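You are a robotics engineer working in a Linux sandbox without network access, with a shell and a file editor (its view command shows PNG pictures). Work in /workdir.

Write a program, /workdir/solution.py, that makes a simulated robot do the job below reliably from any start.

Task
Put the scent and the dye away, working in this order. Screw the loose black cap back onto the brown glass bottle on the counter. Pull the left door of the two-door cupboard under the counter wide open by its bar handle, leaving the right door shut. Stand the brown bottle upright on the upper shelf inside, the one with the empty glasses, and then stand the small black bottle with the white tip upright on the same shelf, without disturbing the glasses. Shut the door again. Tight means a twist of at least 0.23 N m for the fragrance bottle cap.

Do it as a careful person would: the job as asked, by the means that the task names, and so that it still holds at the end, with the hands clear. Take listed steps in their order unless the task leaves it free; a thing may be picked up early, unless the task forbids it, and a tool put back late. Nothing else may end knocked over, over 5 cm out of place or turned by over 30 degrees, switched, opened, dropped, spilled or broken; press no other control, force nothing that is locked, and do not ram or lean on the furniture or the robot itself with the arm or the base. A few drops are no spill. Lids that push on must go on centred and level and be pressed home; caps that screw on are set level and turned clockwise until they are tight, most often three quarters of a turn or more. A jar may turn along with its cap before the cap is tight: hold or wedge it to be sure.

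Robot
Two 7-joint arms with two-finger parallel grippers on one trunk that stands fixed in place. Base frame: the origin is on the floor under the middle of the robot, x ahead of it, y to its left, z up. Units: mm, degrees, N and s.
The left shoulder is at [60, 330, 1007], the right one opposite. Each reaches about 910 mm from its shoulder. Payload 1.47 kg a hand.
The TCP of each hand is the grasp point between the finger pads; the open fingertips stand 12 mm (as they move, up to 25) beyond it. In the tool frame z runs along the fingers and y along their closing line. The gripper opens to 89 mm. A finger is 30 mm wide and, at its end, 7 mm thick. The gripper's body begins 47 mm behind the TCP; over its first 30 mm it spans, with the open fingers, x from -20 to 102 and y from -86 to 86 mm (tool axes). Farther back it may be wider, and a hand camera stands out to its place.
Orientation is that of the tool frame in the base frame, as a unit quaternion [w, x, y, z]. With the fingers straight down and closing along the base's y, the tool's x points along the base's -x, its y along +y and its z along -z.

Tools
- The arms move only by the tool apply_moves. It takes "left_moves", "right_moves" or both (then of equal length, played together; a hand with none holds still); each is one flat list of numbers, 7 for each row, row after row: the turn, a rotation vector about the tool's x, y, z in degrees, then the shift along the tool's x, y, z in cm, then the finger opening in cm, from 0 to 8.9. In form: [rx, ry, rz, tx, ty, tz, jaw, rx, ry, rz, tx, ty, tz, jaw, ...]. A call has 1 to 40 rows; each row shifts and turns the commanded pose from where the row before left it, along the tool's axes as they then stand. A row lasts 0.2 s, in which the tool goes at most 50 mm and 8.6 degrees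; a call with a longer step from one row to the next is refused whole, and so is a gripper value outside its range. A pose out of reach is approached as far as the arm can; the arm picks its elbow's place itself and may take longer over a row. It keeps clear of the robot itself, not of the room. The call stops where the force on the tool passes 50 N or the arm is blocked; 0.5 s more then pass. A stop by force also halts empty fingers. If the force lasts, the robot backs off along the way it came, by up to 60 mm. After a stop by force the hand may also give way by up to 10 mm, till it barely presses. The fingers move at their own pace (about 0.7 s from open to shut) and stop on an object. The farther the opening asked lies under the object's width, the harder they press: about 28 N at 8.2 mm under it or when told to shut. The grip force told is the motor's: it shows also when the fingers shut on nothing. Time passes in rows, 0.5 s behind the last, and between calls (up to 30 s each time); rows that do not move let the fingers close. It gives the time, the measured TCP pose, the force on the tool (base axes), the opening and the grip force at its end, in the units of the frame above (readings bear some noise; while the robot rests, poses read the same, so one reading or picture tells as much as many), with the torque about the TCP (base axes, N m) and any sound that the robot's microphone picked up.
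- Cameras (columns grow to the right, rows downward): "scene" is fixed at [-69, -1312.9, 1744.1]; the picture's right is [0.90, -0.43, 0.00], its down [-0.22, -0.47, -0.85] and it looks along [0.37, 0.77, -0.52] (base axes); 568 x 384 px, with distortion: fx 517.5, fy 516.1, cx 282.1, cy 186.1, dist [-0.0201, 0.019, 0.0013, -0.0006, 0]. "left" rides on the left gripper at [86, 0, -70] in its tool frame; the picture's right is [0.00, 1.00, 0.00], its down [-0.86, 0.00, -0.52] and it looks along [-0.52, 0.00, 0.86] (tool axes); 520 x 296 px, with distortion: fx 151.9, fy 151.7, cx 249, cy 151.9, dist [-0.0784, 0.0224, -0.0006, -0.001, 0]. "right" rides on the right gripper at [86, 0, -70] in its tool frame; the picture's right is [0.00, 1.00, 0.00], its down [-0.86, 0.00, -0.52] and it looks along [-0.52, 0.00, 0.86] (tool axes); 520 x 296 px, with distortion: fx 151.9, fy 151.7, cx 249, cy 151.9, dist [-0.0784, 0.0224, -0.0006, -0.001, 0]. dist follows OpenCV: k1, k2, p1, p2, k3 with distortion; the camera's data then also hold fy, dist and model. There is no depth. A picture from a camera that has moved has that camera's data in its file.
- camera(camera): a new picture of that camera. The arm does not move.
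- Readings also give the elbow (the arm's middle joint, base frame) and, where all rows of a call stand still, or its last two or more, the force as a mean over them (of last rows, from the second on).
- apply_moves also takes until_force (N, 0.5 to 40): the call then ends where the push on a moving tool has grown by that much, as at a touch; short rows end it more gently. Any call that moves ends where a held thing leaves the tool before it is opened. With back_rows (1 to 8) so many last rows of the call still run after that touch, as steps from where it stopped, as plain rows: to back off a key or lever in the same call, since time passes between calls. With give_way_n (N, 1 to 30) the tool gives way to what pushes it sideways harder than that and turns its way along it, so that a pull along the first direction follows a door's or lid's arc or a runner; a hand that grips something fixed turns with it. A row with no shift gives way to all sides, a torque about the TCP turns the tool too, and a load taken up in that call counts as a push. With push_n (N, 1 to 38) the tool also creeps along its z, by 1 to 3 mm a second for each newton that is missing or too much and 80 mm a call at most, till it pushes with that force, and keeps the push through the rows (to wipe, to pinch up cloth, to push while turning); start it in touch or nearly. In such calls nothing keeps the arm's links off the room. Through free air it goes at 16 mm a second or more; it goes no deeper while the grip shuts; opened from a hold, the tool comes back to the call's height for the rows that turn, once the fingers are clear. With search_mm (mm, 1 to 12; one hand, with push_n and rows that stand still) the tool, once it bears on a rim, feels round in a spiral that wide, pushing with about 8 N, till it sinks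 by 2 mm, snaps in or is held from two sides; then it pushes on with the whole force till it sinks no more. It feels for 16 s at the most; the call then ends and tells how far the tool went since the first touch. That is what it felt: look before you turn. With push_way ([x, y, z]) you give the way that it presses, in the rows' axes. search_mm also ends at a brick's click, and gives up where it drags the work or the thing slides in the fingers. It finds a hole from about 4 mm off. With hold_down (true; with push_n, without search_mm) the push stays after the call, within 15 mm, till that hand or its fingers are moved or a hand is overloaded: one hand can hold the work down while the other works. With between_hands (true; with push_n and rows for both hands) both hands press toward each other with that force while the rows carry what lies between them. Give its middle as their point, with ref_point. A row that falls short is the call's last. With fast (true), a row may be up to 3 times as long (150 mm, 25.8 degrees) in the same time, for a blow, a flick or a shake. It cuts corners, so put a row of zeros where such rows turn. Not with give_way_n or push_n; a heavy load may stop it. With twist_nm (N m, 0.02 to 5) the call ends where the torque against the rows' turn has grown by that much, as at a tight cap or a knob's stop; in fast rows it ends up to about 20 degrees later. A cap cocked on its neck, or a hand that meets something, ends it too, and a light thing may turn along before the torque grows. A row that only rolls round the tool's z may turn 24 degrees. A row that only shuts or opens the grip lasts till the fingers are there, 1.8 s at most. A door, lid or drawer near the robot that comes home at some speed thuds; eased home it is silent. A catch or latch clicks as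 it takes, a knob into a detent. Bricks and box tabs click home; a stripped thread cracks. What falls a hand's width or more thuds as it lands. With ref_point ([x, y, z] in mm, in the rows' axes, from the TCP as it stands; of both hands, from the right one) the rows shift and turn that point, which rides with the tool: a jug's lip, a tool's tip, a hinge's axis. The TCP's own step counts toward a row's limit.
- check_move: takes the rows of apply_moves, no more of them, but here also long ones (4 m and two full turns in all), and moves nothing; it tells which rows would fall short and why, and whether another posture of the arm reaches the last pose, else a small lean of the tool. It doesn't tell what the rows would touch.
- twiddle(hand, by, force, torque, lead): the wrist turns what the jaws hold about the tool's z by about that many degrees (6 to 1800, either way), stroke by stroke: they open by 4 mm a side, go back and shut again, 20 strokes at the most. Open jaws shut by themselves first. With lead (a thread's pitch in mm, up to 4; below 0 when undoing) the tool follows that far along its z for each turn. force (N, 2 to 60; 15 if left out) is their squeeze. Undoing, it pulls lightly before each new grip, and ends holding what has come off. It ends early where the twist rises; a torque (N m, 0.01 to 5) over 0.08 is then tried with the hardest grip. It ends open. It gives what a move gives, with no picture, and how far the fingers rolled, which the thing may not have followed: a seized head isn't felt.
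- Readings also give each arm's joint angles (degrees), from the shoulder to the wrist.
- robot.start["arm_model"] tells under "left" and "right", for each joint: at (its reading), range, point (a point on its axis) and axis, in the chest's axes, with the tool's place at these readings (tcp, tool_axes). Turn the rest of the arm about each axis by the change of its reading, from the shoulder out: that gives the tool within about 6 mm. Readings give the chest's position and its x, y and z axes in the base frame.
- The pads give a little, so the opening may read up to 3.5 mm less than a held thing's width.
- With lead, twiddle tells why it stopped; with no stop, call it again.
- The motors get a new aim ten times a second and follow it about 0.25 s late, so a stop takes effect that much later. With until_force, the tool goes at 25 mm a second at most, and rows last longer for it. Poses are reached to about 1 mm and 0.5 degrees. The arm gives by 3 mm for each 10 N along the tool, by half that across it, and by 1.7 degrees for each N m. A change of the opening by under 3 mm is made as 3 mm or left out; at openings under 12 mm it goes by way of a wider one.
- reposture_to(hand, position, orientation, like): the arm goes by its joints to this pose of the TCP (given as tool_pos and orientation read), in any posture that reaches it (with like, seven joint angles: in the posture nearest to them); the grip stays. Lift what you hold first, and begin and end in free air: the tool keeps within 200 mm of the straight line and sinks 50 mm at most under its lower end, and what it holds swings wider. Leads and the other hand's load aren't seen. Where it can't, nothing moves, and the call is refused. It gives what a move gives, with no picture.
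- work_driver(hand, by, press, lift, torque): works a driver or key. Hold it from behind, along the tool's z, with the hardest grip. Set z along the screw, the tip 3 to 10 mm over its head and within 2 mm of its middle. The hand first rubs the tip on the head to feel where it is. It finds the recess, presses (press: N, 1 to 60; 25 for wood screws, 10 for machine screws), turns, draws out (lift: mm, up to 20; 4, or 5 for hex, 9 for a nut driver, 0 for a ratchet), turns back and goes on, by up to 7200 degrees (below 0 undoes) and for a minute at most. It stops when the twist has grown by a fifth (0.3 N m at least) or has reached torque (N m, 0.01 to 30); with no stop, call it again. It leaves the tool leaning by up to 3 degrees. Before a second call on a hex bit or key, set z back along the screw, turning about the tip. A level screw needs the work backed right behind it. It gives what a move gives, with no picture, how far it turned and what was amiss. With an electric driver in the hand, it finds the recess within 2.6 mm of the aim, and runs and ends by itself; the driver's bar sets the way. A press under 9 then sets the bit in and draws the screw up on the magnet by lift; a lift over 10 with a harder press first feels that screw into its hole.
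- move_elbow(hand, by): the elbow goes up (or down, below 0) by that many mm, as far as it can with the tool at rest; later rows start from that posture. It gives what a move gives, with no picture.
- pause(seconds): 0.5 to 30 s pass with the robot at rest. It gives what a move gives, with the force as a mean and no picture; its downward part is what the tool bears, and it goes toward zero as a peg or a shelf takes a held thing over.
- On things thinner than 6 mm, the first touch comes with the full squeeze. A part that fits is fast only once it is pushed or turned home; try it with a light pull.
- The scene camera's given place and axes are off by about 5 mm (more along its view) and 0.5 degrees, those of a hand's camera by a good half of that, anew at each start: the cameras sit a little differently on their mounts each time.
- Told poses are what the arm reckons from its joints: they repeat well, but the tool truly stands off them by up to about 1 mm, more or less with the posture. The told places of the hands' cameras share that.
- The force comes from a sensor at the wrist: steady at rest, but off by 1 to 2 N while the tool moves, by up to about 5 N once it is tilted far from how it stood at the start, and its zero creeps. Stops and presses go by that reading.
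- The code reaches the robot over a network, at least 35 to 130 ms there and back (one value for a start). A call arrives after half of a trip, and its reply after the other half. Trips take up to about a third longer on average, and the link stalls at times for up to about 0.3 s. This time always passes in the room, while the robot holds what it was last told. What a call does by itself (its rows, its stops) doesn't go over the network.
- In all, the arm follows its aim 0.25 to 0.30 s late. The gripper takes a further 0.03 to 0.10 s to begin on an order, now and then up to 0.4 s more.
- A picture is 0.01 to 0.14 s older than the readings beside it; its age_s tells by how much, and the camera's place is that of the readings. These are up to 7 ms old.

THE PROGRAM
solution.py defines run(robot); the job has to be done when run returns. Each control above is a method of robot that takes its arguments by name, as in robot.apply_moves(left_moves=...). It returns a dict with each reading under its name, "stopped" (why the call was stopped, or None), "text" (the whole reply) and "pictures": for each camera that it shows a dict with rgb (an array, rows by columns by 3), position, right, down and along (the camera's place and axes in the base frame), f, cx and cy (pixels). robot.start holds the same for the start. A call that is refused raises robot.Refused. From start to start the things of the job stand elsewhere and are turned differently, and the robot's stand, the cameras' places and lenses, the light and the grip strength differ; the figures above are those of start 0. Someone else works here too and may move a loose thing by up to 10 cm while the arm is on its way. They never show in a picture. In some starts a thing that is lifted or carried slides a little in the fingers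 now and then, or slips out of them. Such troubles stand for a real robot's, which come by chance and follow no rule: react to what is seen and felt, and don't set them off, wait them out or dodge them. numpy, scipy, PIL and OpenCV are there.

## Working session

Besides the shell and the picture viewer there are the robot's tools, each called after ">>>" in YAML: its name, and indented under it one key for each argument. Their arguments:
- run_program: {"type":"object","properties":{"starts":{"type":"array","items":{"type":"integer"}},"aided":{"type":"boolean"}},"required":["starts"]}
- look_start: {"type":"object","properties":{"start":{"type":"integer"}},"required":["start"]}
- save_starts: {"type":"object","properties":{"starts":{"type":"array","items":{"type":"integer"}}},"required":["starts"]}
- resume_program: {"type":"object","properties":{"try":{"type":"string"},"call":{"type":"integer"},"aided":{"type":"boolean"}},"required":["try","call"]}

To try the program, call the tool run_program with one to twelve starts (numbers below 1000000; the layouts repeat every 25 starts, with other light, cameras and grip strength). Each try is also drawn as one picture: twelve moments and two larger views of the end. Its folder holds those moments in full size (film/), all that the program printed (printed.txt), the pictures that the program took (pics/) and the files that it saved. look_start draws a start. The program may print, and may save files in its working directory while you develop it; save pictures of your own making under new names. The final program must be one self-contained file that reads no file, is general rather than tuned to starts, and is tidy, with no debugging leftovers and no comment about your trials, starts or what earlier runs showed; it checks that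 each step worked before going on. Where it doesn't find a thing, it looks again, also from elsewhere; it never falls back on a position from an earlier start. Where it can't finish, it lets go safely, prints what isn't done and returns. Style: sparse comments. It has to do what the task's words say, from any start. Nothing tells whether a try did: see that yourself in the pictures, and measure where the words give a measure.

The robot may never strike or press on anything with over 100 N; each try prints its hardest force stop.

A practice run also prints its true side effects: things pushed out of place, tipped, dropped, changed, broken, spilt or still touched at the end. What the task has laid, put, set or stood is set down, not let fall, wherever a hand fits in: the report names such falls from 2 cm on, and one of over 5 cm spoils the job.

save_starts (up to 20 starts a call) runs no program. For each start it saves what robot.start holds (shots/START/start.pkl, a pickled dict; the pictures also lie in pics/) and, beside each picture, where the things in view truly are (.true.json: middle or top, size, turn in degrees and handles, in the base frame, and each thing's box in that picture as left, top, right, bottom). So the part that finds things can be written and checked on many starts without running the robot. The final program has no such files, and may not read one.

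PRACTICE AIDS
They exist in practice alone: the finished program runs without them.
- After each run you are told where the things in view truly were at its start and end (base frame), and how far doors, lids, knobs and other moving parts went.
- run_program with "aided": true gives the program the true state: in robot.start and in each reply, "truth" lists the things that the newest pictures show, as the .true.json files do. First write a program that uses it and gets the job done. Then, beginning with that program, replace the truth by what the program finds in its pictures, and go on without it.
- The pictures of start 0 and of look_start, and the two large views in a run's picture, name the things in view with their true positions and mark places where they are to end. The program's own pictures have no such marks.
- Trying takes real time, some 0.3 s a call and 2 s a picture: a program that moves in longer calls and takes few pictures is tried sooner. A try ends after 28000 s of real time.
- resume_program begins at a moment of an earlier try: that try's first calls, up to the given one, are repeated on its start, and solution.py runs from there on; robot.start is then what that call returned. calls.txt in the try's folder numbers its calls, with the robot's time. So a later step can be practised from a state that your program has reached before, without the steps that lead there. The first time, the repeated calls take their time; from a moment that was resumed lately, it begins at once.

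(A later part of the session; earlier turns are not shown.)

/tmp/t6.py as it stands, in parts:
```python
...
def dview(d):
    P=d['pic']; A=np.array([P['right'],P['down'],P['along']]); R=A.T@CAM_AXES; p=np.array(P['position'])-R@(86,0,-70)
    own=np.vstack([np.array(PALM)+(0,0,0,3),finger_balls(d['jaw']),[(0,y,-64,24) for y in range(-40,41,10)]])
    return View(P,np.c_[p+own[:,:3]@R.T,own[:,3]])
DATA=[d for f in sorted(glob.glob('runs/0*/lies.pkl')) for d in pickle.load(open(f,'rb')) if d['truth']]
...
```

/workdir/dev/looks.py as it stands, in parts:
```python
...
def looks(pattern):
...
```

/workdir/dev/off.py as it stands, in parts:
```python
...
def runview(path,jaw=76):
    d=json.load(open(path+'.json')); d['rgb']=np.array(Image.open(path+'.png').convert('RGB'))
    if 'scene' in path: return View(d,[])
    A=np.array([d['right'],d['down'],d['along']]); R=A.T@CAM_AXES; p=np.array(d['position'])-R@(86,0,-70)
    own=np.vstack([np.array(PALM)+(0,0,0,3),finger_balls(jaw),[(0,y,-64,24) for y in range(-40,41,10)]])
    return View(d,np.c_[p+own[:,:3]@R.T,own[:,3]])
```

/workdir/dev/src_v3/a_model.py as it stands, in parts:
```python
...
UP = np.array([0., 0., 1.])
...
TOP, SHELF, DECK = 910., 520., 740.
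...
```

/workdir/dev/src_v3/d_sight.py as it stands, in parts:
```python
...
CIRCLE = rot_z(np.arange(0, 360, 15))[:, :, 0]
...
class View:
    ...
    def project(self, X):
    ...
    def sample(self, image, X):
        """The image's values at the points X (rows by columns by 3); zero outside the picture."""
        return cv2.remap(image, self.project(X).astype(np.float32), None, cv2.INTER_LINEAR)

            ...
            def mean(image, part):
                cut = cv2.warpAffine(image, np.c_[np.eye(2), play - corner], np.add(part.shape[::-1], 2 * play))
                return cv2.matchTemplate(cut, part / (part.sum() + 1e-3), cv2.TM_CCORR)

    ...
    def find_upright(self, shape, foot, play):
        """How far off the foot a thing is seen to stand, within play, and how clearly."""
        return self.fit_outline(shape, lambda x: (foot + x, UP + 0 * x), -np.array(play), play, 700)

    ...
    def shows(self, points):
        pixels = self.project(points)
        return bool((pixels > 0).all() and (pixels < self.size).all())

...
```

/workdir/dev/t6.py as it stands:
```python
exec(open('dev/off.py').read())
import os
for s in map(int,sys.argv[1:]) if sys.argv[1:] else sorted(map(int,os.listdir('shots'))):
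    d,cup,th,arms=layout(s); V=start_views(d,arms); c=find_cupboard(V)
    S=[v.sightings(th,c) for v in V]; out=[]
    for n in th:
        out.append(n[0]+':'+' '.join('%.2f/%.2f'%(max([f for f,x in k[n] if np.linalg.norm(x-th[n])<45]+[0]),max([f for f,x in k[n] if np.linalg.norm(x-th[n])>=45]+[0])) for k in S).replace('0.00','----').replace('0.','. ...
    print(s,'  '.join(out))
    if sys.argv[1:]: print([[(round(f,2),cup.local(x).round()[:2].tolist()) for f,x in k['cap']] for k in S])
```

```bash
cd /workdir && cat dev/src/c_body.py; cat dev/dbg.py; cat /tmp/t8.py; cat /tmp/t7.py; ls runs/043_start29 | head; grep -c "" runs/043_start29/log.txt
```

```text
class Body:
    """The robot's two arms: readings, moves and pictures."""

    def __init__(self, robot):
        self.robot, self.now = robot, robot.start
        chest = np.array(self.now['chest position'], float)
        self.arms = {hand: Arm(self.now['arm_model'][hand], chest) for hand in HANDS}
        self.jaw = {hand: min(self.width(hand), 89.) for hand in HANDS}

    def call(self, tool, **arguments):
        try:
            self.now = getattr(self.robot, tool)(**arguments)
        except self.robot.Refused as refusal:
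            raise Trouble(f'{tool} was refused ({refusal})')
        return self.now['stopped']

    def pose(self, hand):
        w, x, y, z = self.now[hand + '_orientation']
        return np.array(self.now[hand + '_tool_pos'], float), Rotation.from_quat([x, y, z, w]).as_matrix()

    def joints(self, hand):
        return np.radians(self.now[hand + '_joint angles'])

    def force(self, hand):
        return np.array(self.now[hand + '_force'], float)

    def torque(self, hand):
        return np.array(self.now[hand + '_wrist_torque'], float)

    def width(self, hand):
        return self.now[hand + '_gripper_width']

    def reached(self, hand, place, within=5.):
        return np.linalg.norm(self.pose(hand)[0] - place) < within

    def rows(self, hand, rows, **feel):
        """Play rows of turn (degrees) and shift (mm) in the tool's axes; gives why it stopped, if it did."""
        rows = np.array(rows, float)
        rows = np.c_[rows[:, :3], rows[:, 3:] / 10, np.full(len(rows), self.jaw[hand] / 10)]
        for first in range(0, len(rows), 40):
            if self.call('apply_moves', **{hand + '_moves': rows[first:first + 40].ravel().tolist()}, **feel):
                break
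        return self.now['stopped']

    def move(self, hand, poses, step=30., turn=7., aimed=None, **feel):
        """Go along the poses; aimed is the pose last asked for, where a force holds the tool off it."""
        way = [aimed or self.pose(hand)]
        way += spaced(way + list(poses), step, turn)
        return self.rows(hand, [[*Rotation.from_matrix(R0.T @ R1).as_rotvec(degrees=True), *(R0.T @ (p1 - p0))]
                                for (p0, R0), (p1, R1) in zip(way, way[1:])], **feel)

    def shift(self, hand, by, step=30., **feel):
        p, R = self.pose(hand)
        return self.move(hand, [(p + by, R)], step, **feel)

    def grip(self, hand, jaw):
        self.jaw[hand] = float(np.clip(jaw, 0, 89))
        self.rows(hand, np.zeros((1, 6)))
        return self.width(hand)

    def rest(self, seconds=.5):
        self.call('pause', seconds=seconds)

    def follow(self, hand, path, space):
        """Take the arm along a joint path, by rows where its posture stays near, else by its joints; False if it strays."""
        arm = self.arms[hand]
        P, R = arm.poses(path)
        needed = np.minimum(space.gaps(path), 20) - 6
        at = 0
        while at < len(path) - 1 or np.abs(self.joints(hand) - path[-1]).max() > np.radians(4):
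            q, ahead = self.joints(hand), []
            for i in range(at + 1, len(path)):
                q, miss = arm.solve(q, P[i], R[i], 3)
                if miss[0] > 1 or np.abs(q - path[i]).max() > np.radians(9) or arm.agility(q)[0] < .04:
                    break
                ahead.append(q[0])
            count = np.argmin(np.r_[(space.gaps(np.array(ahead)) > needed[at + 1:][:len(ahead)]).all(1), 0]) if ahead else 0
            if count > 2 or 0 < count == len(path) - 1 - at:
                stopped = self.move(hand, zip(P[at + 1:at + 1 + count], R[at + 1:]), 45, 8)
                at += count
            else:
                last = at == len(path) - 1
                near = np.abs(path[at + 1:] - self.joints(hand)).max(1) < np.radians(13)
                at = min(at + max(np.argmin(np.r_[near, 0]), 1), len(path) - 1)
                x, y, z, w = Rotation.from_matrix(R[at]).as_quat()
                try:
                    stopped = self.call('reposture_to', hand=hand, position=P[at].tolist(), orientation=[w, x, y, z],
                                        like=np.degrees(path[at]).tolist())
                except Trouble:
                    return False
                if last and not stopped:
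                    break
            if stopped:
                raise Trouble(f'the {hand} arm was stopped ({stopped})')
            if np.abs(self.joints(hand) - path[at]).max() > np.radians(20) or not self.reached(hand, P[at], 15):
                return False
        return True


import pickle, time
np.set_printoptions(precision=1, suppress=True, linewidth=220)
def extra_text(r): return [l for l in r['text'].split('\n') if l and not l.startswith(('left_','right_','chest','time_s','right joints','left joints'))]
_call = Body.call
def _logged(self, tool, **k):
    t = time.time()
    self.n = getattr(self, 'n', 0) + 1
    try:
        out = _call(self, tool, **k)
    except Trouble as e:
        print('   #', self.n, tool, 'REFUSED', e); raise
    r = self.now
    h = k.get('hand') or ('left' if 'left_moves' in k else 'right' if 'right_moves' in k else getattr(self, 'lasthand', 'right'))
    self.lasthand = h
    kk = {a: b for a, b in k.items() if a not in ('left_moves', 'right_moves', 'hand', 'position', 'orientation', 'like')}
    n = len(k.get(h + '_moves', [])) // 7
    dev = ' dev %.1f' % np.abs(np.array(k['like']) - r[h + '_joint angles']).max() if 'like' in k else ''
    if VERBOSE: print(f"   #{self.n} t{r['time_s']} {tool[:6]} {h[0]}{n or ''} {kk or ''}{dev} p{r[h+'_tool_pos']} F{r[h+'_force']} T{r[h+'_wrist_torque']} w{r[h+'_gripper_width']}/{r[h+'_grip_force']:.0f}", (r['stopped'] or '')[:70], *[l[:150] for l in extra_text(r) if l != r['stopped']][:3])
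    return out
Body.call = _logged
VERBOSE = True
def truth(b, cam='scene', key='fragr'):
    b.n = getattr(b, 'n', 0) + 1
    r = b.robot.camera(camera=cam)
    print('   truth', [(t['name'][:5] + t['name'][-3:], t['centre'], t.get('yaw'), t.get('tilt')) for t in r.get('truth', []) if key in t['name']])
    return {t['name']: t for t in r.get('truth', [])}
def settle(b, h, pose, n=2):
    for k in range(n):
        if np.linalg.norm(b.pose(h)[0] - pose[0]) > .15: b.move(h, [pose], 20)
def meet(a, c):
    A = np.array([a[1][:2, 1], c[1][:2, 1]])
    return np.linalg.solve(A, [A[0] @ a[0][:2], A[1] @ c[0][:2]])
_look, _approach, _survey, _down, _view = Job.look, Job.approach, Job.survey, Job.set_down, Job.view
def _places(self): return {n: f.round(1)[:2].tolist() for n, f in self.things.items()}
def _look2(self, hand, wanted, again=True):
    try: return _look(self, hand, wanted, again)
    finally: print('   look', self.body.n, wanted, _places(self))
def _survey2(self, pictures=None):
    try: return _survey(self, pictures)
    finally: print('   survey', self.cupboard and (self.cupboard.hinge, round(float(self.cupboard.yaw), 1)), _places(self))
def _approach2(self, plans, purpose):
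    p = _approach(self, plans, purpose)
    print(f'  > {p.hand} {purpose} n{len(plans)} cost {p.cost:.1f} lead {bool(p.lead)} tag {np.round(p.tag) if p.tag is not None else ""} q {np.degrees(p.joints[0]).round()} dev {np.degrees(np.abs(self.body.joints(p.hand) - p.joints[0]).max()):.1f}')
    return p
_fit = View.fit_outline
def _fit2(self, shape, *a):
    x, share = _fit(self, shape, *a)
    print('   fit', shape, x, round(float(share), 2))
    return x, share
View.fit_outline = _fit2
def _view2(self, camera, pictures=None):
    if not pictures:
        self.body.n = getattr(self.body, 'n', 0) + 1
        r = self.body.robot.camera(camera=camera); pictures = r['pictures']
        short = {'lemon fragrance bottle': 'B', 'fragrance bottle cap': 'C', 'dye bottle': 'D'}
        if 'truth' in r: print('    true', camera[0], *[f"{short[t['name']]}{[int(x) for x in t['centre']]}/{t.get('tilt')}" for t in r['truth'] if t['name'] in short])
    return _view(self, camera, pictures)
Job.look, Job.approach, Job.survey, Job.view = _look2, _approach2, _survey2, _view2
_run = run
def run(robot):
    import sys, io
    class Tee:
        def __init__(s): s.log = open('log.txt', 'w'); s.out = sys.stdout; s.buf = ''
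        def write(s, t):
            s.log.write(t); s.log.flush(); s.buf += t
            while '\n' in s.buf:
                l, s.buf = s.buf.split('\n', 1)
                if not l.startswith('  '): s.out.write(l + '\n')
        def flush(s): s.out.flush()
    sys.stdout = Tee()
    short = {'lemon fragrance bottle': 'B', 'fragrance bottle cap': 'C', 'dye bottle': 'D'}
    if 'truth' in robot.start: print('    true 0', *[f"{short[t['name']]}{[int(x) for x in t['centre']]}/{t.get('tilt')}" for t in robot.start['truth'] if t['name'] in short])
    _run(robot)
MODEL = {'left': {'at': [51.9, -19.96, -15.7, 94.14, -5.48, 105.12, -144.34], 'range': [[-175.0, 175.0], [-116.0, 118.0], [-175.0, 175.0], [-3.0, 181.0], [-175.0, 175.0], [-95.0, 178.0], [-175.0, 175.0]], 'point': [[60.0, 330.0, 0.0], [60.0, 330.0, 0.0], [-1.7, 408.7, 275.4], [38.8, 380.1, 292.6], [295.5, 205.0, 456.2], [295.5, 205.0, 456.2], [357.1, 160.7, 359.1]], 'axis': [[0.0, 0.0, -1.0], [0.787, 0.617, 0.0], [0.2107, -0.2687, -0.9399], [0.6007, 0.7941, -0.0924], [-0.7844, 0.5631, -0.26], [0.5832, 0.8123, -0.0002], [0.0009, -0.0004, 1.0]], 'slides': [False, False, False, False, False, False, False], 'tcp': [357.0, 160.7, 209.3], 'tool_axes': [[-1.0, 0.0003, 0.0009], [0.0003, 1.0, 0.0004], [-0.0009, 0.0004, -1.0]]}, 'right': {'at': [65.69, -24.05, -24.82, 95.97, -10.21, 105.78, -140.08], 'range': [[-175.0, 175.0], [-116.0, 118.0], [-175.0, 175.0], [-3.0, 181.0], [-175.0, 175.0], [-95.0, 178.0], [-175.0, 175.0]], 'point': [[60.0, -330.0, 0.0], [60.0, -330.0, 0.0], [10.8, -438.8, 267.6], [48.8, -408.2, 287.0], [294.2, -220.5, 453.9], [294.2, -220.5, 453.9], [352.5, -171.6, 356.9]], 'axis': [[0.0, 0.0, 1.0], [-0.9113, 0.4117, 0.0], [-0.1678, -0.3714, 0.9132], [-0.6694, 0.723, 0.171], [0.7373, 0.618, 0.273], [-0.6425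, 0.7663, 0.0005], [0.0005, 0.0011, -1.0]], 'slides': [False, False, False, False, False, False, False], 'tcp': [352.6, -171.4, 207.1], 'tool_axes': [[-1.0, -0.001, -0.0005], [-0.001, 1.0, 0.0011], [0.0005, 0.0011, -1.0]]}}
def resumed(robot):
    if 'arm_model' not in robot.start: robot.start['arm_model'] = MODEL
    return Body(robot)
import sys; sys.argv=['x']
exec(open('/tmp/t6.py').read().split("if __name__")[0])
exec(open('dev/looks.py').read().split("if __name__")[0])
cases=[(d['name'],dview(d),np.array(d['truth'][0]['centre'],float),d['truth'][0]['tilt'],Cupboard(*d['cup'])) for d in DATA]
L=[d for d in looks('runs/037_start30') if 'C' in d['T'] and d['next'].startswith('   look') and ' cap {' in d['next']]
L+=[d for d in looks('runs/036_start*') if 'C' in d['T'] and d['next'].startswith('   look') and ' cap {' in d['next']]
for d in L: cases.append(('cap',runview(d['pic'],d['jaw']),d['T']['C'][0],d['T']['C'][1],d['cup']))
for name,v,c,tilt,cup in cases:
    t=time.time(); v.uneven=-1
    r=v.find_lie(name,name,np.r_[c[:2],TOP],cup)
    near=[(round(float(s),2)) for m,u,s in getattr(v,'all',[]) if np.linalg.norm(m-c)<30]
    far=max([float(s) for m,u,s in getattr(v,'all',[]) if np.linalg.norm(m-c)>=30],default=0)
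    print(name,tilt,r and (r[0]-c,r[1]),near,'far %.2f'%far,'uneven %.2f'%v.uneven,'%.1fs'%(time.time()-t))
exec(open('dev/looks.py').read().split("if __name__")[0])
L=looks('runs/037_start30')
tiles=[]
for d in L:
    if 'C' in d['T'] and 'scene' not in d['pic']:
        c,t=d['T']['C']; v=runview(d['pic'],d['jaw'])
        dist=np.linalg.norm(c-v.at)
        if not v.shows(c) or dist>420 or c[2]>925: continue
        x,y=v.project(c).astype(int); k=20
        im=np.pad(v.rgb,((60,60),(60,60),(0,0)))[y+60-k:y+60+k,x+60-k:x+60+k]
        im=cv2.resize(255*(im/255)**.55,(160,160),interpolation=cv2.INTER_CUBIC).clip(0,255).astype(np.uint8)
        cv2.putText(im,f"{t:.0f} {dist:.0f} {(v.at-c)[2]/dist:.2f}",(3,15),0,.5,(255,0,0),1); tiles.append(im)
while len(tiles)%9: tiles.append(0*tiles[0])
Image.fromarray(np.vstack([np.hstack(tiles[i:i+9]) for i in range(0,len(tiles),9)])).save('/tmp/m.png')
calls.txt
film
film.png
log.txt
pics
printed.txt
solution.py
501
```

```bash
cd /workdir && cat dev/looks.py; sed -n 1,30p /tmp/t6.py; grep -v "^   #" runs/043_start29/log.txt | cut -c1-150 | head -230
```

```text
import re, glob, sys, os
exec(open('dev/off.py').read())
def looks(pattern):
    out=[]
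    for run in sorted(glob.glob(pattern)):
        if not os.path.exists(run+'/log.txt'): continue
        pics=sorted(p[:-4] for p in glob.glob(run+'/pics/*.png') if not os.path.basename(p).startswith('000'))
        lines=open(run+'/log.txt').read().split('\n'); k=-1; cup=None; capped=False; jaw=76
        for i,l in enumerate(lines):
            m=re.search(r' w([\d.]+)/',l)
            if m: jaw=float(m.group(1))
            if l.startswith('   survey (array'):
                v=[float(x) for x in re.findall(r'-?\d+\.\d*',l)[:4]]; cup=Cupboard(v[0],v[1],v[3])
            if 'push_n' in l: capped=True
            if l.startswith('    true ') and not l.startswith('    true 0'):
                k+=1
                T={a:(np.array(eval(b),float),float(c) if c!='None' else 0) for a,b,c in re.findall(r'([BCD])(\[.*?\])/([\w.]+)',l)}
                nxt=lines[i+1]
                out.append(dict(run=run,pic=pics[k],T=T,cup=cup,capped=capped,jaw=jaw,next=nxt,line=i))
    return out
if __name__=='__main__':
    L=looks('runs/03[67]_start*'); rows=[]
    for d in L:
        m=re.match(r'   look \d+ (\w+) (.*)',d['next'])
        if not m or m.group(1)=='cap': continue
        name=m.group(1); est=eval(m.group(2)).get(name); key='B' if name=='bottle' else 'D'
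        if key not in d['T'] or est is None: continue
        v=runview(d['pic'],d['jaw']); true=d['T'][key][0][:2]; foot=np.r_[est,TOP]
        shape='open bottle' if name=='bottle' and not d['capped'] else name
        x,share=v.find_upright(shape,foot,(14,14,1))
        rows.append((name,np.linalg.norm(foot-v.at),np.linalg.norm(foot[:2]-true),np.linalg.norm((foot+x)[:2]-true),share,-v.axes[2,2],d['pic']))
    pickle.dump(rows,open('/tmp/looks.pkl','wb'))
    for name in ('bottle','dye'):
        for lo,hi in ((0,240),(240,300),(300,600)):
            r=np.array([x[1:6] for x in rows if x[0]==name and lo<x[1]<=hi])
            if len(r): print(name,lo,hi,len(r),'match',np.percentile(r[:,1],[50,90,100]),'outline',np.percentile(r[:,2],[50,90,100]),'share',np.percentile(r[:,3],[0,10,50]).round(2).tolist())
    for x in sorted(rows,key=lambda x:-x[3])[:10]: print(x[0],np.round(x[1:6],2).tolist(),x[6])
import sys
exec(open('dev/off.py').read())
def dview(d):
    P=d['pic']; A=np.array([P['right'],P['down'],P['along']]); R=A.T@CAM_AXES; p=np.array(P['position'])-R@(86,0,-70)
    own=np.vstack([np.array(PALM)+(0,0,0,3),finger_balls(d['jaw']),[(0,y,-64,24) for y in range(-40,41,10)]])
    return View(P,np.c_[p+own[:,:3]@R.T,own[:,3]])
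DATA=[d for f in sorted(glob.glob('runs/0*/lies.pkl')) for d in pickle.load(open(f,'rb')) if d['truth']]
if __name__=='__main__':
  tiles=[]
  for d in DATA:
    v=dview(d); c=np.array(d['truth'][0]['centre']); x,y=v.project(c).astype(int); k=20 if d['name']=='cap' else 40
    im=np.pad(v.rgb,((60,60),(60,60),(0,0)))[y+60-k:y+60+k,x+60-k:x+60+k]
    im=cv2.resize(255*(im/255)**.55,(160,160),interpolation=cv2.INTER_CUBIC).clip(0,255).astype(np.uint8)
    face=d['up']@(v.at-c)/np.linalg.norm(v.at-c)
    cv2.putText(im,f"{d['truth'][0]['tilt']} {face:.2f}",(3,15),0,.5,(255,0,0),1); tiles.append(im)
  while len(tiles)%9: tiles.append(0*tiles[0])
  Image.fromarray(np.vstack([np.hstack(tiles[i:i+9]) for i in range(0,len(tiles),9)])).save('/tmp/m.png')
    true 0 B[621, -80, 960]/0 D[716, 80, 954]/0
   survey (array([570.8, 227.1,   0. ]), -0.0) {'bottle': [610.4, -76.0], 'dye': [716.2, 79.0], 'cap': [658.0, -171.8]}
  > left to park the left hand n301 cost 0.3 lead True tag  q [  20.  -33.  -15.   97.   -9.  115. -126.] dev 0.5
  > right to the bottle n585 cost 1.1 lead True tag [75. 28.] q [  21.    3.  -21.  114.   71.   66. -109.] dev 1.3
    true r B[621, -80, 960]/0 D[716, 80, 954]/0 C[660, -170, 919]/0
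   fit open bottle [-0.2 -0.9  0.1] 0.5
   look 3 bottle {'bottle': [621.1, -79.3], 'dye': [716.2, 79.0], 'cap': [658.0, -171.8]}
    true r B[621, -80, 960]/0 D[716, 80, 954]/0 C[660, -170, 919]/0
   fit open bottle [ 0.5 -2.3  0.9] 0.5
   look 5 bottle {'bottle': [621.6, -79.8], 'dye': [716.2, 79.0], 'cap': [658.0, -171.8]}
    true r B[622, -80, 960]/0 D[716, 80, 954]/0 C[660, -170, 919]/0
   fit open bottle [0.7 0.6 0. ] 0.58
    true r B[621, -80, 984]/0 D[716, 80, 954]/0 C[660, -170, 919]/0
   fit open bottle [ 0.2 -0.1  0.2 -0.5] 0.6
  > right to set the bottle down n320 cost 1.3 lead True tag [606. -23. 910.] q [  27.   16.  -11.  112.   86.   51. -118.] dev 0.5
    true r B[606, -24, 983]/0 D[716, 80, 954]/0 C[660, -170, 919]/0
   fit open bottle [ 0.1  0.2  0.2 -0.4] 0.58
    true r B[606, -23, 960]/0 D[716, 80, 954]/0 C[660, -170, 919]/0
   fit open bottle [ 0.9  0.1  0.2 -1.9] 0.57
    true r B[606, -23, 960]/0 D[716, 80, 954]/0 C[660, -170, 919]/0
   fit open bottle [ 0.3 -0.1  0.7] 0.49
  > right to the bottle n235 cost 1.5 lead True tag -90 q [ 37.  38. -15.  47.   9.  96. -34.] dev 0.6
    true r B[606, -23, 960]/0 D[716, 80, 954]/0 C[660, -170, 919]/0
   fit open bottle [2.3 3.  1. ] 0.54
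   look 20 bottle {'dye': [716.2, 79.0], 'cap': [658.0, -171.8], 'bottle': [607.7, -21.1]}
  > right to the cap n214 cost 1.1 lead True tag 90 q [ 23.  34. -15.  53.   8.  94. -64.] dev 1.7
    true r B[607, -21, 960]/0 D[716, 80, 954]/0 C[660, -170, 919]/0
   look 29 cap {'dye': [716.2, 79.0], 'cap': [661.0, -168.6], 'bottle': [607.7, -21.0]}
Trouble: the right hand was stopped (stopped in row 4 (right hand): the held thing left the tool; the commanded pose is now the measured one).
    true s B[607, -21, 960]/0 D[716, 80, 954]/0 C[587, -119, 919]/180
    true l B[607, -21, 960]/0 D[716, 80, 954]/0 C[587, -119, 919]/180
    true r B[607, -21, 960]/0 D[716, 80, 954]/0 C[587, -119, 919]/180
   survey (array([570.8, 227.1,   0. ]), -0.0) {'dye': [717.9, 78.0], 'bottle': [603.2, -17.5], 'cap': [589.7, -119.8]}
  > right to the cap n280 cost 0.4 lead True tag  q [ 64.  36. -46.  61.  -6.  97.  98.] dev 1.3
    true r B[607, -21, 960]/0 D[716, 80, 954]/0 C[587, -119, 919]/180
   fit cap [ 0.4 -0.8  0.8] 0.82
   fit cap [ -1.6  -0.  157.4] 0.37
   fit cap [-9.  9.  1.] 0.1
   fit cap [ -6.    4.9 184.3] 0.24
   fit cap [-9.   7.3  1. ] 0.11
   fit cap [-6.  -3.2 -2.5] 0.21
   fit cap [-5.1  9.   0.9] 0.25
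   fit cap [-6.   6.  10.2] 0.23
   fit cap [-1.3  9.   1. ] 0.21
   fit cap [  2.2   4.2 -75.7] 0.23
  > right to the bottle n214 cost 1.4 lead True tag 90 q [ 43.  39. -27.  47.  16.  97.  53.] dev 0.8
    true r B[607, -21, 960]/0 D[716, 80, 954]/0 C[587, -119, 919]/180
   fit open bottle [ 3.3 -2.5  0.9] 0.5
   look 45 bottle {'dye': [717.9, 78.0], 'bottle': [610.5, -22.6], 'cap': [589.2, -120.7]}
  > right to the cap n201 cost 1.5 lead True tag 90 q [ 46.  22. -33.  74.  12.  87.  45.] dev 0.6
    true r B[609, -23, 960]/0 D[716, 80, 954]/0 C[587, -119, 919]/180
   look 54 cap {'dye': [717.9, 78.0], 'bottle': [609.4, -22.8], 'cap': [590.7, -120.0]}
  > right to the neck n113 cost 0.8 lead True tag 310.0 q [ 48.  42. -42.  47.  27.  98. 138.] dev 1.0
    true r B[609, -23, 960]/0 D[716, 80, 954]/0 C[610, -22, 1049]/180
   fit open bottle [-0.8 -2.  -1. ] 0.47
   look 63 bottle {'dye': [717.9, 78.0], 'bottle': [609.6, -24.8]}
Trouble: the cap did not sink onto the neck.
  > right to set the cap down n334 cost 6.0 lead True tag [ 635. -203.  910.] q [ 40.  28. -36.  86.  17.  72.  72.] dev 1.4
    true s B[609, -23, 960]/0 D[716, 80, 954]/0 C[636, -202, 919]/180
    true l B[609, -23, 960]/0 D[716, 80, 954]/0 C[636, -202, 919]/180
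    true r B[609, -23, 960]/0 D[716, 80, 954]/0 C[636, -202, 919]/180
   survey (array([570.8, 227.1,   0. ]), -0.0) {'dye': [714.7, 73.7], 'bottle': [603.1, -16.9], 'cap': [638.3, -203.5]}
  > right to the cap n279 cost 0.3 lead True tag  q [ 53.  33. -40.  64. -11.  91.  92.] dev 0.6
    true r B[609, -23, 960]/0 D[716, 80, 954]/0 C[636, -202, 919]/180
   fit cap [ 0.5 -0.4  1. ] 0.84
   fit cap [ -1.8   0.5 -25.8] 0.33
   fit cap [-9.  -5.1  1. ] 0.08
   fit cap [-3.8 -5.6 -6.8] 0.08
   fit cap [-9.  -8.5  0.8] 0.23
   fit cap [-4.1  6.  13.4] 0.17
   fit cap [4.8 9.  1. ] 0.17
   fit cap [1.7 6.  8.3] 0.2
   fit cap [-9.   3.9  1. ] 0.13
   fit cap [ -3.4  -6.  -29.9] 0.25
   fit cap [-9. -5.  1.] 0.08
   fit cap [  -3.1   -5.1 -188.9] 0.08
   fit cap [-9.   4.3  1. ] 0.08
   fit cap [-2.9  5.  -9.4] 0.08
  > right to the bottle n225 cost 1.4 lead True tag 90 q [ 35.  37. -10.  47.   6.  96. -47.] dev 0.5
    true r B[609, -23, 960]/0 D[716, 80, 954]/0 C[636, -202, 919]/180
   fit open bottle [ 1.4  2.1 -0. ] 0.56
   look 126 bottle {'dye': [714.7, 73.7], 'bottle': [610.1, -22.1], 'cap': [638.2, -203.8]}
  > right to the cap n237 cost 1.1 lead True tag 90 q [ 31.  27. -27.  66.  12.  90.  21.] dev 1.6
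    true r B[610, -22, 960]/0 D[716, 80, 954]/0 C[636, -202, 919]/180
   look 135 cap {'dye': [714.7, 73.7], 'bottle': [610.2, -22.0], 'cap': [640.0, -203.0]}
  > right to the neck n108 cost 0.6 lead True tag 279.0 q [ 47.  42. -39.  47.  25.  98. 124.] dev 1.8
    true r B[610, -22, 960]/0 D[716, 80, 954]/0 C[611, -22, 1049]/180
   fit open bottle [-0.1 -2.1 -0.8] 0.49
   look 144 bottle {'dye': [714.7, 73.7], 'bottle': [611.0, -24.1]}
Trouble: the cap did not sink onto the neck.
  > right to set the cap down n345 cost 6.4 lead True tag [ 605. -223.  910.] q [ 53.  24. -51.  96.  20.  70. 152.] dev 0.7
    true s B[611, -22, 960]/0 D[716, 80, 954]/0 C[606, -223, 919]/180
    true l B[611, -22, 960]/0 D[716, 80, 954]/0 C[606, -223, 919]/180
    true r B[611, -22, 960]/0 D[716, 80, 954]/0 C[606, -223, 919]/180
   survey (array([570.8, 227.1,   0. ]), -0.0) {'dye': [716.0, 72.1], 'bottle': [609.8, -23.0], 'cap': [606.7, -224.6]}
  > right to the cap n263 cost 0.4 lead True tag  q [ 51.  35. -43.  60.  -7. 100. 102.] dev 1.0
    true r B[611, -22, 960]/0 D[716, 80, 954]/0 C[606, -223, 919]/180
   fit cap [ 0.7 -1.   0.8] 0.82
   fit cap [ -1.    0.3 161.8] 0.35
   fit cap [ 9.  -0.6 -1. ] -0.03
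   fit cap [ -5.8   5.2 172. ] 0.12
   fit cap [-9.   8.2  1. ] 0.23
   fit cap [  -5.2   -5.6 -183.8] 0.26
   fit cap [-9.  0.  1.] 0.27
   fit cap [-4.5 -2.2  2.7] 0.42
   fit cap [-9.  -0.5  1. ] 0.09
   fit cap [ -5.7  -0.7 173.3] 0.14
   fit cap [-9.  9.  1.] 0.09
   fit cap [  -5.6    0.7 -186.4] 0.15
   fit cap [0.6 9.  0.9] 0.23
   fit cap [  -5.5    6.  -187.4] 0.21
  > right to the bottle n228 cost 1.4 lead True tag -90 q [ 44.  42. -35.  44.  23.  99. 141.] dev 1.1
    true r B[611, -22, 960]/0 D[716, 80, 954]/0 C[606, -223, 919]/180
   fit open bottle [ 0.1 -0.3 -1. ] 0.51
   look 207 bottle {'dye': [716.0, 72.1], 'bottle': [611.3, -23.6], 'cap': [608.3, -224.7]}
  > right to the cap n227 cost 1.1 lead True tag 90 q [ 23.  17. -15.  78.   4.  85. -37.] dev 1.6
    true r B[612, -23, 960]/0 D[716, 80, 954]/0 C[606, -223, 919]/180
   look 216 cap {'dye': [716.0, 72.1], 'bottle': [612.1, -23.7], 'cap': [608.4, -222.1]}
  > right to the neck n120 cost 1.3 lead True tag 186.0 q [ 38.  39. -20.  46.  12.  96.  49.] dev 1.4
    true r B[612, -23, 960]/0 D[716, 80, 954]/0 C[612, -23, 1049]/180
   fit open bottle [ 6.5 -3.2  0. ] 0.46
   look 225 bottle {'dye': [716.0, 72.1], 'bottle': [615.0, -25.1]}
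Trouble: the cap did not sink onto the neck.
  > right to set the cap down n344 cost 6.4 lead True tag [ 635. -283.  910.] q [ 27.  23. -28.  90.  11.  69.  32.] dev 1.6
    true s B[612, -23, 960]/0 D[716, 80, 954]/0 C[636, -283, 919]/180
    true l B[612, -23, 960]/0 D[716, 80, 954]/0 C[636, -283, 919]/180
    true r B[612, -23, 960]/0 D[716, 80, 954]/0 C[636, -283, 919]/180
   survey (array([570.8, 227.1,   0. ]), -0.0) {'dye': [717.2, 77.3], 'bottle': [605.9, -16.0], 'cap': [638.3, -283.6]}
  > right to the cap n281 cost 0.4 lead True tag  q [ 19.  -1. -25. 107.  28.  56. -63.] dev 1.2
    true r B[612, -23, 960]/0 D[716, 80, 954]/0 C[636, -283, 919]/180
   fit cap [ 1.6 -0.4  0.9] 0.81
   fit cap [  -6.    -0.1 -180.1] 0.24
   fit cap [-9.  -0.7  0.7] 0.14
   fit cap [  -4.6   -6.  -165.6] 0.17
   fit cap [-9. -1.  1.] 0.13
   fit cap [-3.9 -0.7 -2.7] 0.09
   fit cap [-9. -9.  1.] 0.07
   fit cap [  -4.2   -5.  -186.2] 0.05
   fit cap [-9.  9.  1.] 0.09
   fit cap [-4.6  6.   9.6] 0.13
   fit cap [2. 9. 1.] 0.16
   fit cap [ -1.4   6.  185.5] 0.24
   fit cap [-9.  -2.4  1. ] 0.14
   fit cap [  -6.    -3.3 -191.8] 0.07
  > right to the cap n256 cost 0.9 lead True tag [-1.  1.  0.] q [  24.   13.  -17.   86.   -4.   76. -126.] dev 1.9
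Trouble: the right hand was stopped (stopped in row 3 (right hand): the held thing left the tool; the commanded pose is now the measured one).
Trouble: the cap was not found.
    true s B[612, -23, 960]/0 D[716, 80, 954]/0 C[637, -281, 919]/180
    true l B[612, -23, 960]/0 D[716, 80, 954]/0 C[637, -281, 919]/180
    true r B[612, -23, 960]/0 D[716, 80, 954]/0 C[637, -281, 919]/180
   survey (array([570.8, 227.1,   0. ]), -0.0) {'dye': [716.1, 72.1], 'bottle': [583.6, -2.1], 'cap': [636.5, -281.8]}
  > right to the cap n268 cost 0.5 lead True tag  q [ 21. -10. -14. 120.  -9.  39.  12.] dev 2.7
    true r B[612, -23, 960]/0 D[716, 80, 954]/0 C[637, -281, 919]/180
   fit cap [ 0.1 -0.1  0.6] 0.85
   fit cap [-1.5 -1.1 32.3] 0.35
   fit cap [-9.  -4.2  0.7] 0.18
   fit cap [  0.3  -1.9 -30.3] 0.36
   fit cap [-9.   9.   0.9] 0.09
   fit cap [ -4.4   1.  194.7] 0.13
   fit cap [-9.  -4.7  1. ] 0.07
   fit cap [-4.2 -3.8  7.4] 0.05
   fit cap [-9.  -3.6  0.6] 0.19
   fit cap [ -6.    3.9 -78.9] 0.21
  > right to the cap n259 cost 2.0 lead False tag [-0. -1.  0.] q [ 35.  24. -48.  77.  27.  87.  92.] dev 2.6
  > right to set the cap down n185 cost 3.1 lead True tag [ 590. -163.  910.] q [  92.    9.  -58.  139. -116.   53.  151.] dev 5.6
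  > right to the cap n282 cost 1.6 lead False tag  q [ 18.  -9.   8. 116. -24.  51.  53.] dev 0.4
    true r B[612, -23, 960]/0 D[716, 80, 954]/0 C[592, -163, 924]/90
   fit cap [4.3 9.  1. ] 0.28
   fit cap [  5.9   6.  156.2] 0.31
   fit cap [ 1.8 -0.1 -0. ] 0.5
   fit cap [  -0.4    0.8 -195.1] 0.74
   fit cap [-9.  -2.7  1. ] 0.12
   fit cap [-6.   5.9  2.6] 0.21
   fit cap [-9.   0.2  1. ] 0.22
   fit cap [ -6.   -6.  183.8] 0.3
   fit cap [-9.   9.   0.9] 0.19
   fit cap [-5.7  1.2 -4.1] 0.2
   fit cap [9.  9.  0.4] 0.47
   fit cap [   5.7    6.  -174.2] 0.38
   fit cap [-9.   1.8 -0.9] 0.21
   fit cap [  5.8  -5.9 -10.4] 0.18
   fit cap [-9.  -1.3  1. ] 0.13
   fit cap [ -6.    4.4 -83.6] 0.17
   fit cap [ 9.  -6.9  1. ] 0.41
   fit cap [  6.    6.  106.4] 0.2
   fit cap [-9.   5.6  0.6] 0.28
   fit cap [-6.  -2.6 67.8] 0.23
   fit cap [-3.8 -9.  -1. ] 0.32
   fit cap [-2.3 -2.9 78.9] 0.33
  > right to the cap n47 cost 2.3 lead False tag [ 1. -0.  0.] q [ 39.  44. -57.  47.  40. 112.  15.] dev 4.4
Trouble: the right hand was stopped (stopped in row 14 (right hand): the held thing left the tool; the commanded pose is now the measured one).
Trouble: the cap was not found.
Not done: setting the cap on, tightening the cap, opening the door, shelving the brown bottle, shelving the dye, shutting the door.
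```

```bash
cd /workdir && cat > /tmp/t9.py <<'E'
import sys
exec(open('dev/looks.py').read().split("if __name__")[0])
L=looks('runs/043_start29')+looks('runs/043_start30')+looks('runs/043_start55')+looks('runs/043_start80')
tiles=[]
for d in L:
    if 'C' in d['T'] and 'scene' not in d['pic']:
        c,t=d['T']['C']; v=runview(d['pic'],d['jaw'])
        dist=np.linalg.norm(c-v.at)
        if not v.shows(c) or dist>330 or c[2]>925: continue
        if len(tiles)>=45: break
        x,y=v.project(c).astype(int); k=20
        im=np.pad(v.rgb,((60,60),(60,60),(0,0)))[y+60-k:y+60+k,x+60-k:x+60+k]
        im=cv2.resize(255*(im/255)**.55,(160,160),interpolation=cv2.INTER_CUBIC).clip(0,255).astype(np.uint8)
        face=v.sample(np.log(v.rgb.mean(2)+10), c+9*UP+np.arange(2,11,2)[:,None,None]*CIRCLE)
        cv2.putText(im,f"{t:.0f} {dist:.0f} {(v.at-c)[2]/dist:.2f}",(3,15),0,.5,(255,0,0),1)
        cv2.putText(im,f"{d['run'][-2:]} u{np.ptp(np.percentile(face,(5,95))):.2f} {d['next'][3:6]}",(3,155),0,.5,(255,0,0),1); tiles.append(im)
while len(tiles)%9: tiles.append(0*tiles[0])
Image.fromarray(np.vstack([np.hstack(tiles[i:i+9]) for i in range(0,len(tiles),9)])).save('/tmp/m.png')
E
python3 /tmp/t9.py; grep -n "held thing left" -B4 runs/043_start29/log.txt | cut -c1-210
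```

```text
52-   #33 t65.5 apply_ r5  p[661.4, -168.5, 938.4] F[0.0, -0.1, 0.1] T[0.0, -0.01, 0.0] w48.0/0 
53-   #34 t67.1 apply_ r1  p[661.9, -167.7, 938.6] F[-0.1, -0.5, 2.5] T[0.01, 0.02, 0.0] w27.3/22 
54-   #35 t68.4 apply_ r3  p[661.4, -167.8, 961.5] F[-0.1, 0.2, 0.1] T[-0.02, -0.01, 0.0] w27.3/22 
55-   #36 t69.9 apply_ r4  p[661.5, -167.9, 1068.8] F[0.4, 0.0, 0.0] T[0.0, 0.06, 0.0] w27.3/22 
56:   #37 t74.6 apply_ r4  p[621.5, -56.8, 1069.3] F[0.0, 1.1, 0.7] T[-0.13, 0.02, 0.01] w0.0/16 stopped in row 4 (right hand): the held thing left the tool; the comma heard: thud
57:Trouble: the right hand was stopped (stopped in row 4 (right hand): the held thing left the tool; the commanded pose is now the measured one).
--
397-   #287 t546.1 apply_ r22  p[622.5, -266.6, 1074.5] F[-0.4, 0.0, -0.1] T[0.01, -0.06, 0.01] w47.6/0 
398-  > right to the cap n256 cost 0.9 lead True tag [-1.  1.  0.] q [  24.   13.  -17.   86.   -4.   76. -126.] dev 1.9
399-   #288 t548.2 apply_ r7  p[632.1, -276.3, 941.1] F[-0.1, 0.1, 0.4] T[-0.02, -0.02, 0.0] w47.6/0 
400-   #289 t549.5 apply_ r1  p[632.1, -276.3, 940.9] F[0.0, 0.1, 0.2] T[-0.01, 0.0, 0.0] w28.5/22 
401:   #290 t550.8 apply_ r3  p[632.5, -276.5, 965.3] F[-0.3, 0.0, -0.4] T[0.0, -0.06, 0.01] w0.0/16 stopped in row 3 (right hand): the held thing left the tool; the comma
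402:Trouble: the right hand was stopped (stopped in row 3 (right hand): the held thing left the tool; the commanded pose is now the measured one).
--
492-  > right to the cap n47 cost 2.3 lead False tag [ 1. -0.  0.] q [ 39.  44. -57.  47.  40. 112.  15.] dev 4.4
493-   #342 t649.0 apply_ r7  p[604.9, -165.1, 940.9] F[0.2, -0.2, 0.5] T[0.02, 0.02, 0.0] w47.6/0 
494-   #343 t650.3 apply_ r1  p[604.9, -165.2, 940.9] F[0.5, 0.0, 0.0] T[-0.01, 0.07, 0.0] w27.7/22 
495-   #344 t651.6 apply_ r3  p[605.0, -165.7, 964.4] F[0.3, -0.5, 0.1] T[0.06, 0.04, -0.01] w27.7/22 
496:   #345 t656.5 apply_ r20  p[585.2, -356.2, 958.2] F[0.1, -0.1, -0.5] T[0.02, -0.06, 0.0] w0.0/18 stopped in row 14 (right hand): the held thing left the tool; the comm
497:Trouble: the right hand was stopped (stopped in row 14 (right hand): the held thing left the tool; the commanded pose is now the measured one).
```

View /tmp/m.png

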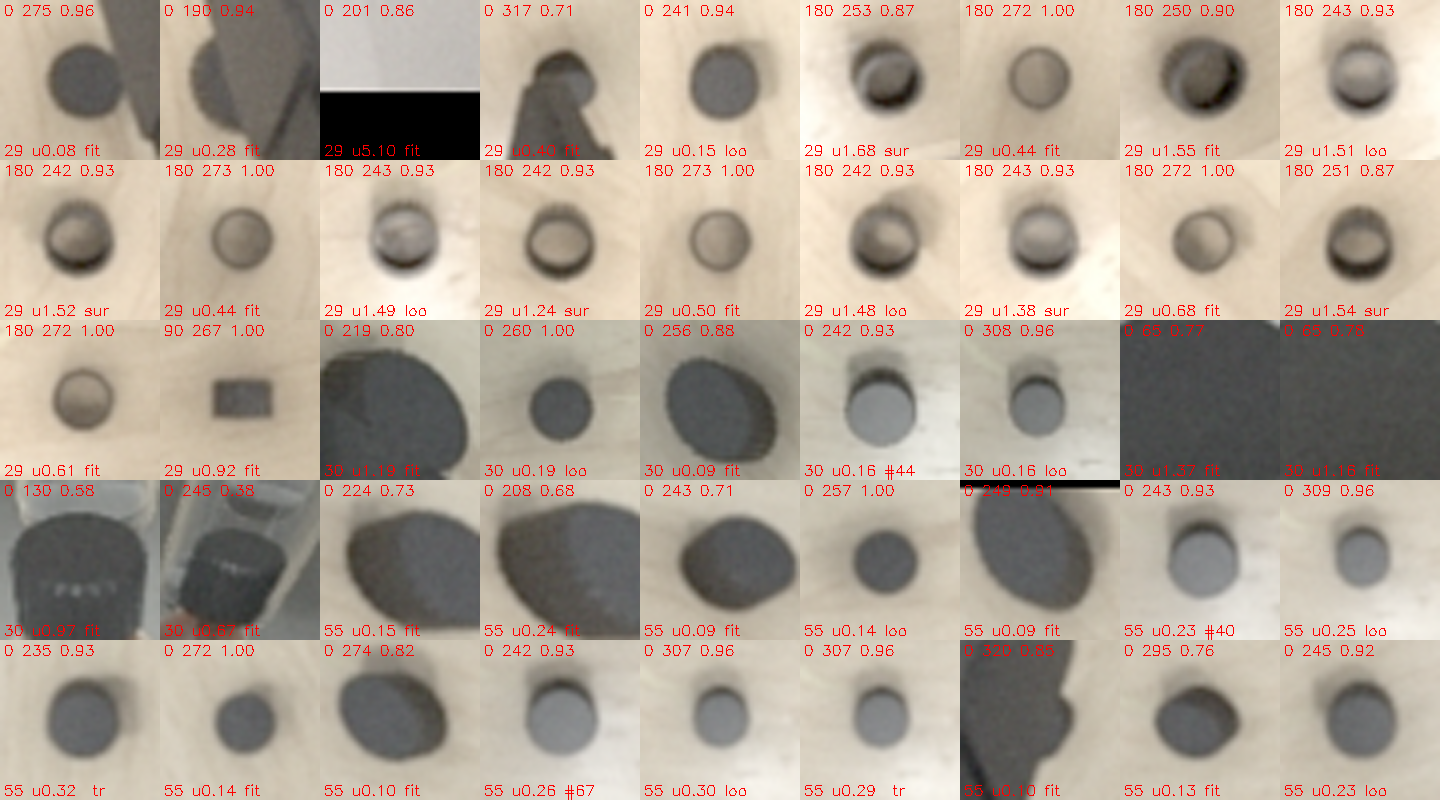

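```bash
cd /workdir && cat > /tmp/t10.py <<'E'
import sys; sys.argv=['x']
exec(open('/tmp/t6.py').read().split("if __name__")[0])
exec(open('dev/looks.py').read().split("if __name__")[0])
cases=[(dview(d),np.array(d['truth'][0]['centre'],float),d['truth'][0]['tilt'],'lies') for d in DATA if d['name']=='cap']
for d in looks('runs/037_start*')+looks('runs/036_start*')+looks('runs/043_start*'):
    if 'C' in d['T'] and 'scene' not in d['pic'] and d['T']['C'][0][2]<925 and d['T']['C'][0][2]>905:
        cases.append((runview(d['pic'],d['jaw']),d['T']['C'][0],d['T']['C'][1],d['pic'][5:]))
rows=[]
for v,c,tilt,tag in cases:
    if 10<tilt<170 or not v.shows(c+25*CIRCLE) or np.linalg.norm(c-v.at)>330: continue
    if v.sample(v.free,c+20*CIRCLE[None]).min()<1: continue
    steep=(v.at-c)[2]/np.linalg.norm(v.at-c)
    if steep<.8: continue
    foot=np.r_[c[:2],TOP]
    off,share=v.find_upright('cap',foot,(9,9,1))
    face=v.sample(np.log(v.rgb.mean(2)+10),foot+off+18*UP+np.arange(1,14,1.5)[:,None,None]*CIRCLE)
    m1=np.ptp(np.percentile(face[1:7],(5,95)))
    m2=np.percentile(face[:6],90)-np.percentile(face,10)
    m3=np.median(face[:5].max(0)-face[5:].min(0))
    rows.append((tilt,steep,share,np.linalg.norm(off[:2]),m1,m2,m3,tag))
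for lo,hi in((0,10),(170,181)):
    r=np.array([x[:7] for x in rows if lo<=x[0]<hi]); print(lo,len(r))
    for k,n in enumerate(('tilt','steep','share','off','m1','m2','m3')): print('  ',n,np.percentile(r[:,k],[0,5,50,95,100]).round(2).tolist())
for x in sorted([x for x in rows if x[0]<10],key=lambda x:-x[5])[:6]: print(np.round(x[:7],2).tolist(),x[7])
for x in sorted([x for x in rows if x[0]>10],key=lambda x:x[5])[:6]: print(np.round(x[:7],2).tolist(),x[7])
E
export OMP_NUM_THREADS=1 OPENBLAS_NUM_THREADS=1; time python3 /tmp/t10.py
```

```text
0 113
   tilt [0.0, 0.0, 0.0, 0.0, 0.0]
   steep [0.8, 0.83, 0.94, 1.0, 1.0]
   share [0.42, 0.67, 0.77, 0.88, 0.9]
   off [0.21, 1.06, 3.12, 6.54, 7.59]
   m1 [0.06, 0.07, 0.14, 0.27, 0.37]
   m2 [0.03, 0.06, 0.11, 0.31, 0.4]
   m3 [0.02, 0.03, 0.07, 0.14, 0.17]
170 29
   tilt [180.0, 180.0, 180.0, 180.0, 180.0]
   steep [0.84, 0.87, 0.93, 1.0, 1.0]
   share [0.61, 0.62, 0.71, 0.85, 0.86]
   off [1.33, 1.71, 2.82, 6.55, 7.74]
   m1 [0.39, 0.45, 1.19, 1.84, 1.88]
   m2 [0.34, 0.4, 0.9, 1.36, 1.4]
   m3 [0.11, 0.25, 0.53, 0.79, 0.8]
[0.0, 0.94, 0.64, 1.2, 0.37, 0.4, 0.12] 043_start80/pics/051_left
[0.0, 0.93, 0.68, 1.72, 0.3, 0.38, 0.12] 037_start48/pics/134_right
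[0.0, 0.93, 0.66, 3.24, 0.28, 0.36, 0.1] 036_start21/pics/049_right
[0.0, 0.93, 0.69, 6.25, 0.27, 0.35, 0.13] 043_start55/pics/051_left
[0.0, 0.93, 0.69, 2.25, 0.19, 0.32, 0.16] 043_start30/pics/055_left
[0.0, 0.94, 0.73, 3.12, 0.24, 0.31, 0.1] 043_start92/pics/037_right
[180.0, 1.0, 0.82, 2.74, 0.39, 0.34, 0.28] 043_start29/pics/056_right
[180.0, 1.0, 0.84, 2.83, 0.43, 0.39, 0.23] 043_start29/pics/153_right
[180.0, 1.0, 0.82, 2.82, 0.48, 0.42, 0.34] 043_start29/pics/242_right
[180.0, 1.0, 0.85, 2.5, 0.6, 0.55, 0.33] 043_start29/pics/340_right
[180.0, 1.0, 0.86, 2.78, 0.62, 0.56, 0.3] 037_start30/pics/039_left
[180.0, 0.93, 0.68, 6.59, 0.94, 0.58, 0.4] 043_start29/pics/166_right
real	1m6.527s
user	0m50.111s
sys	0m13.025s
```

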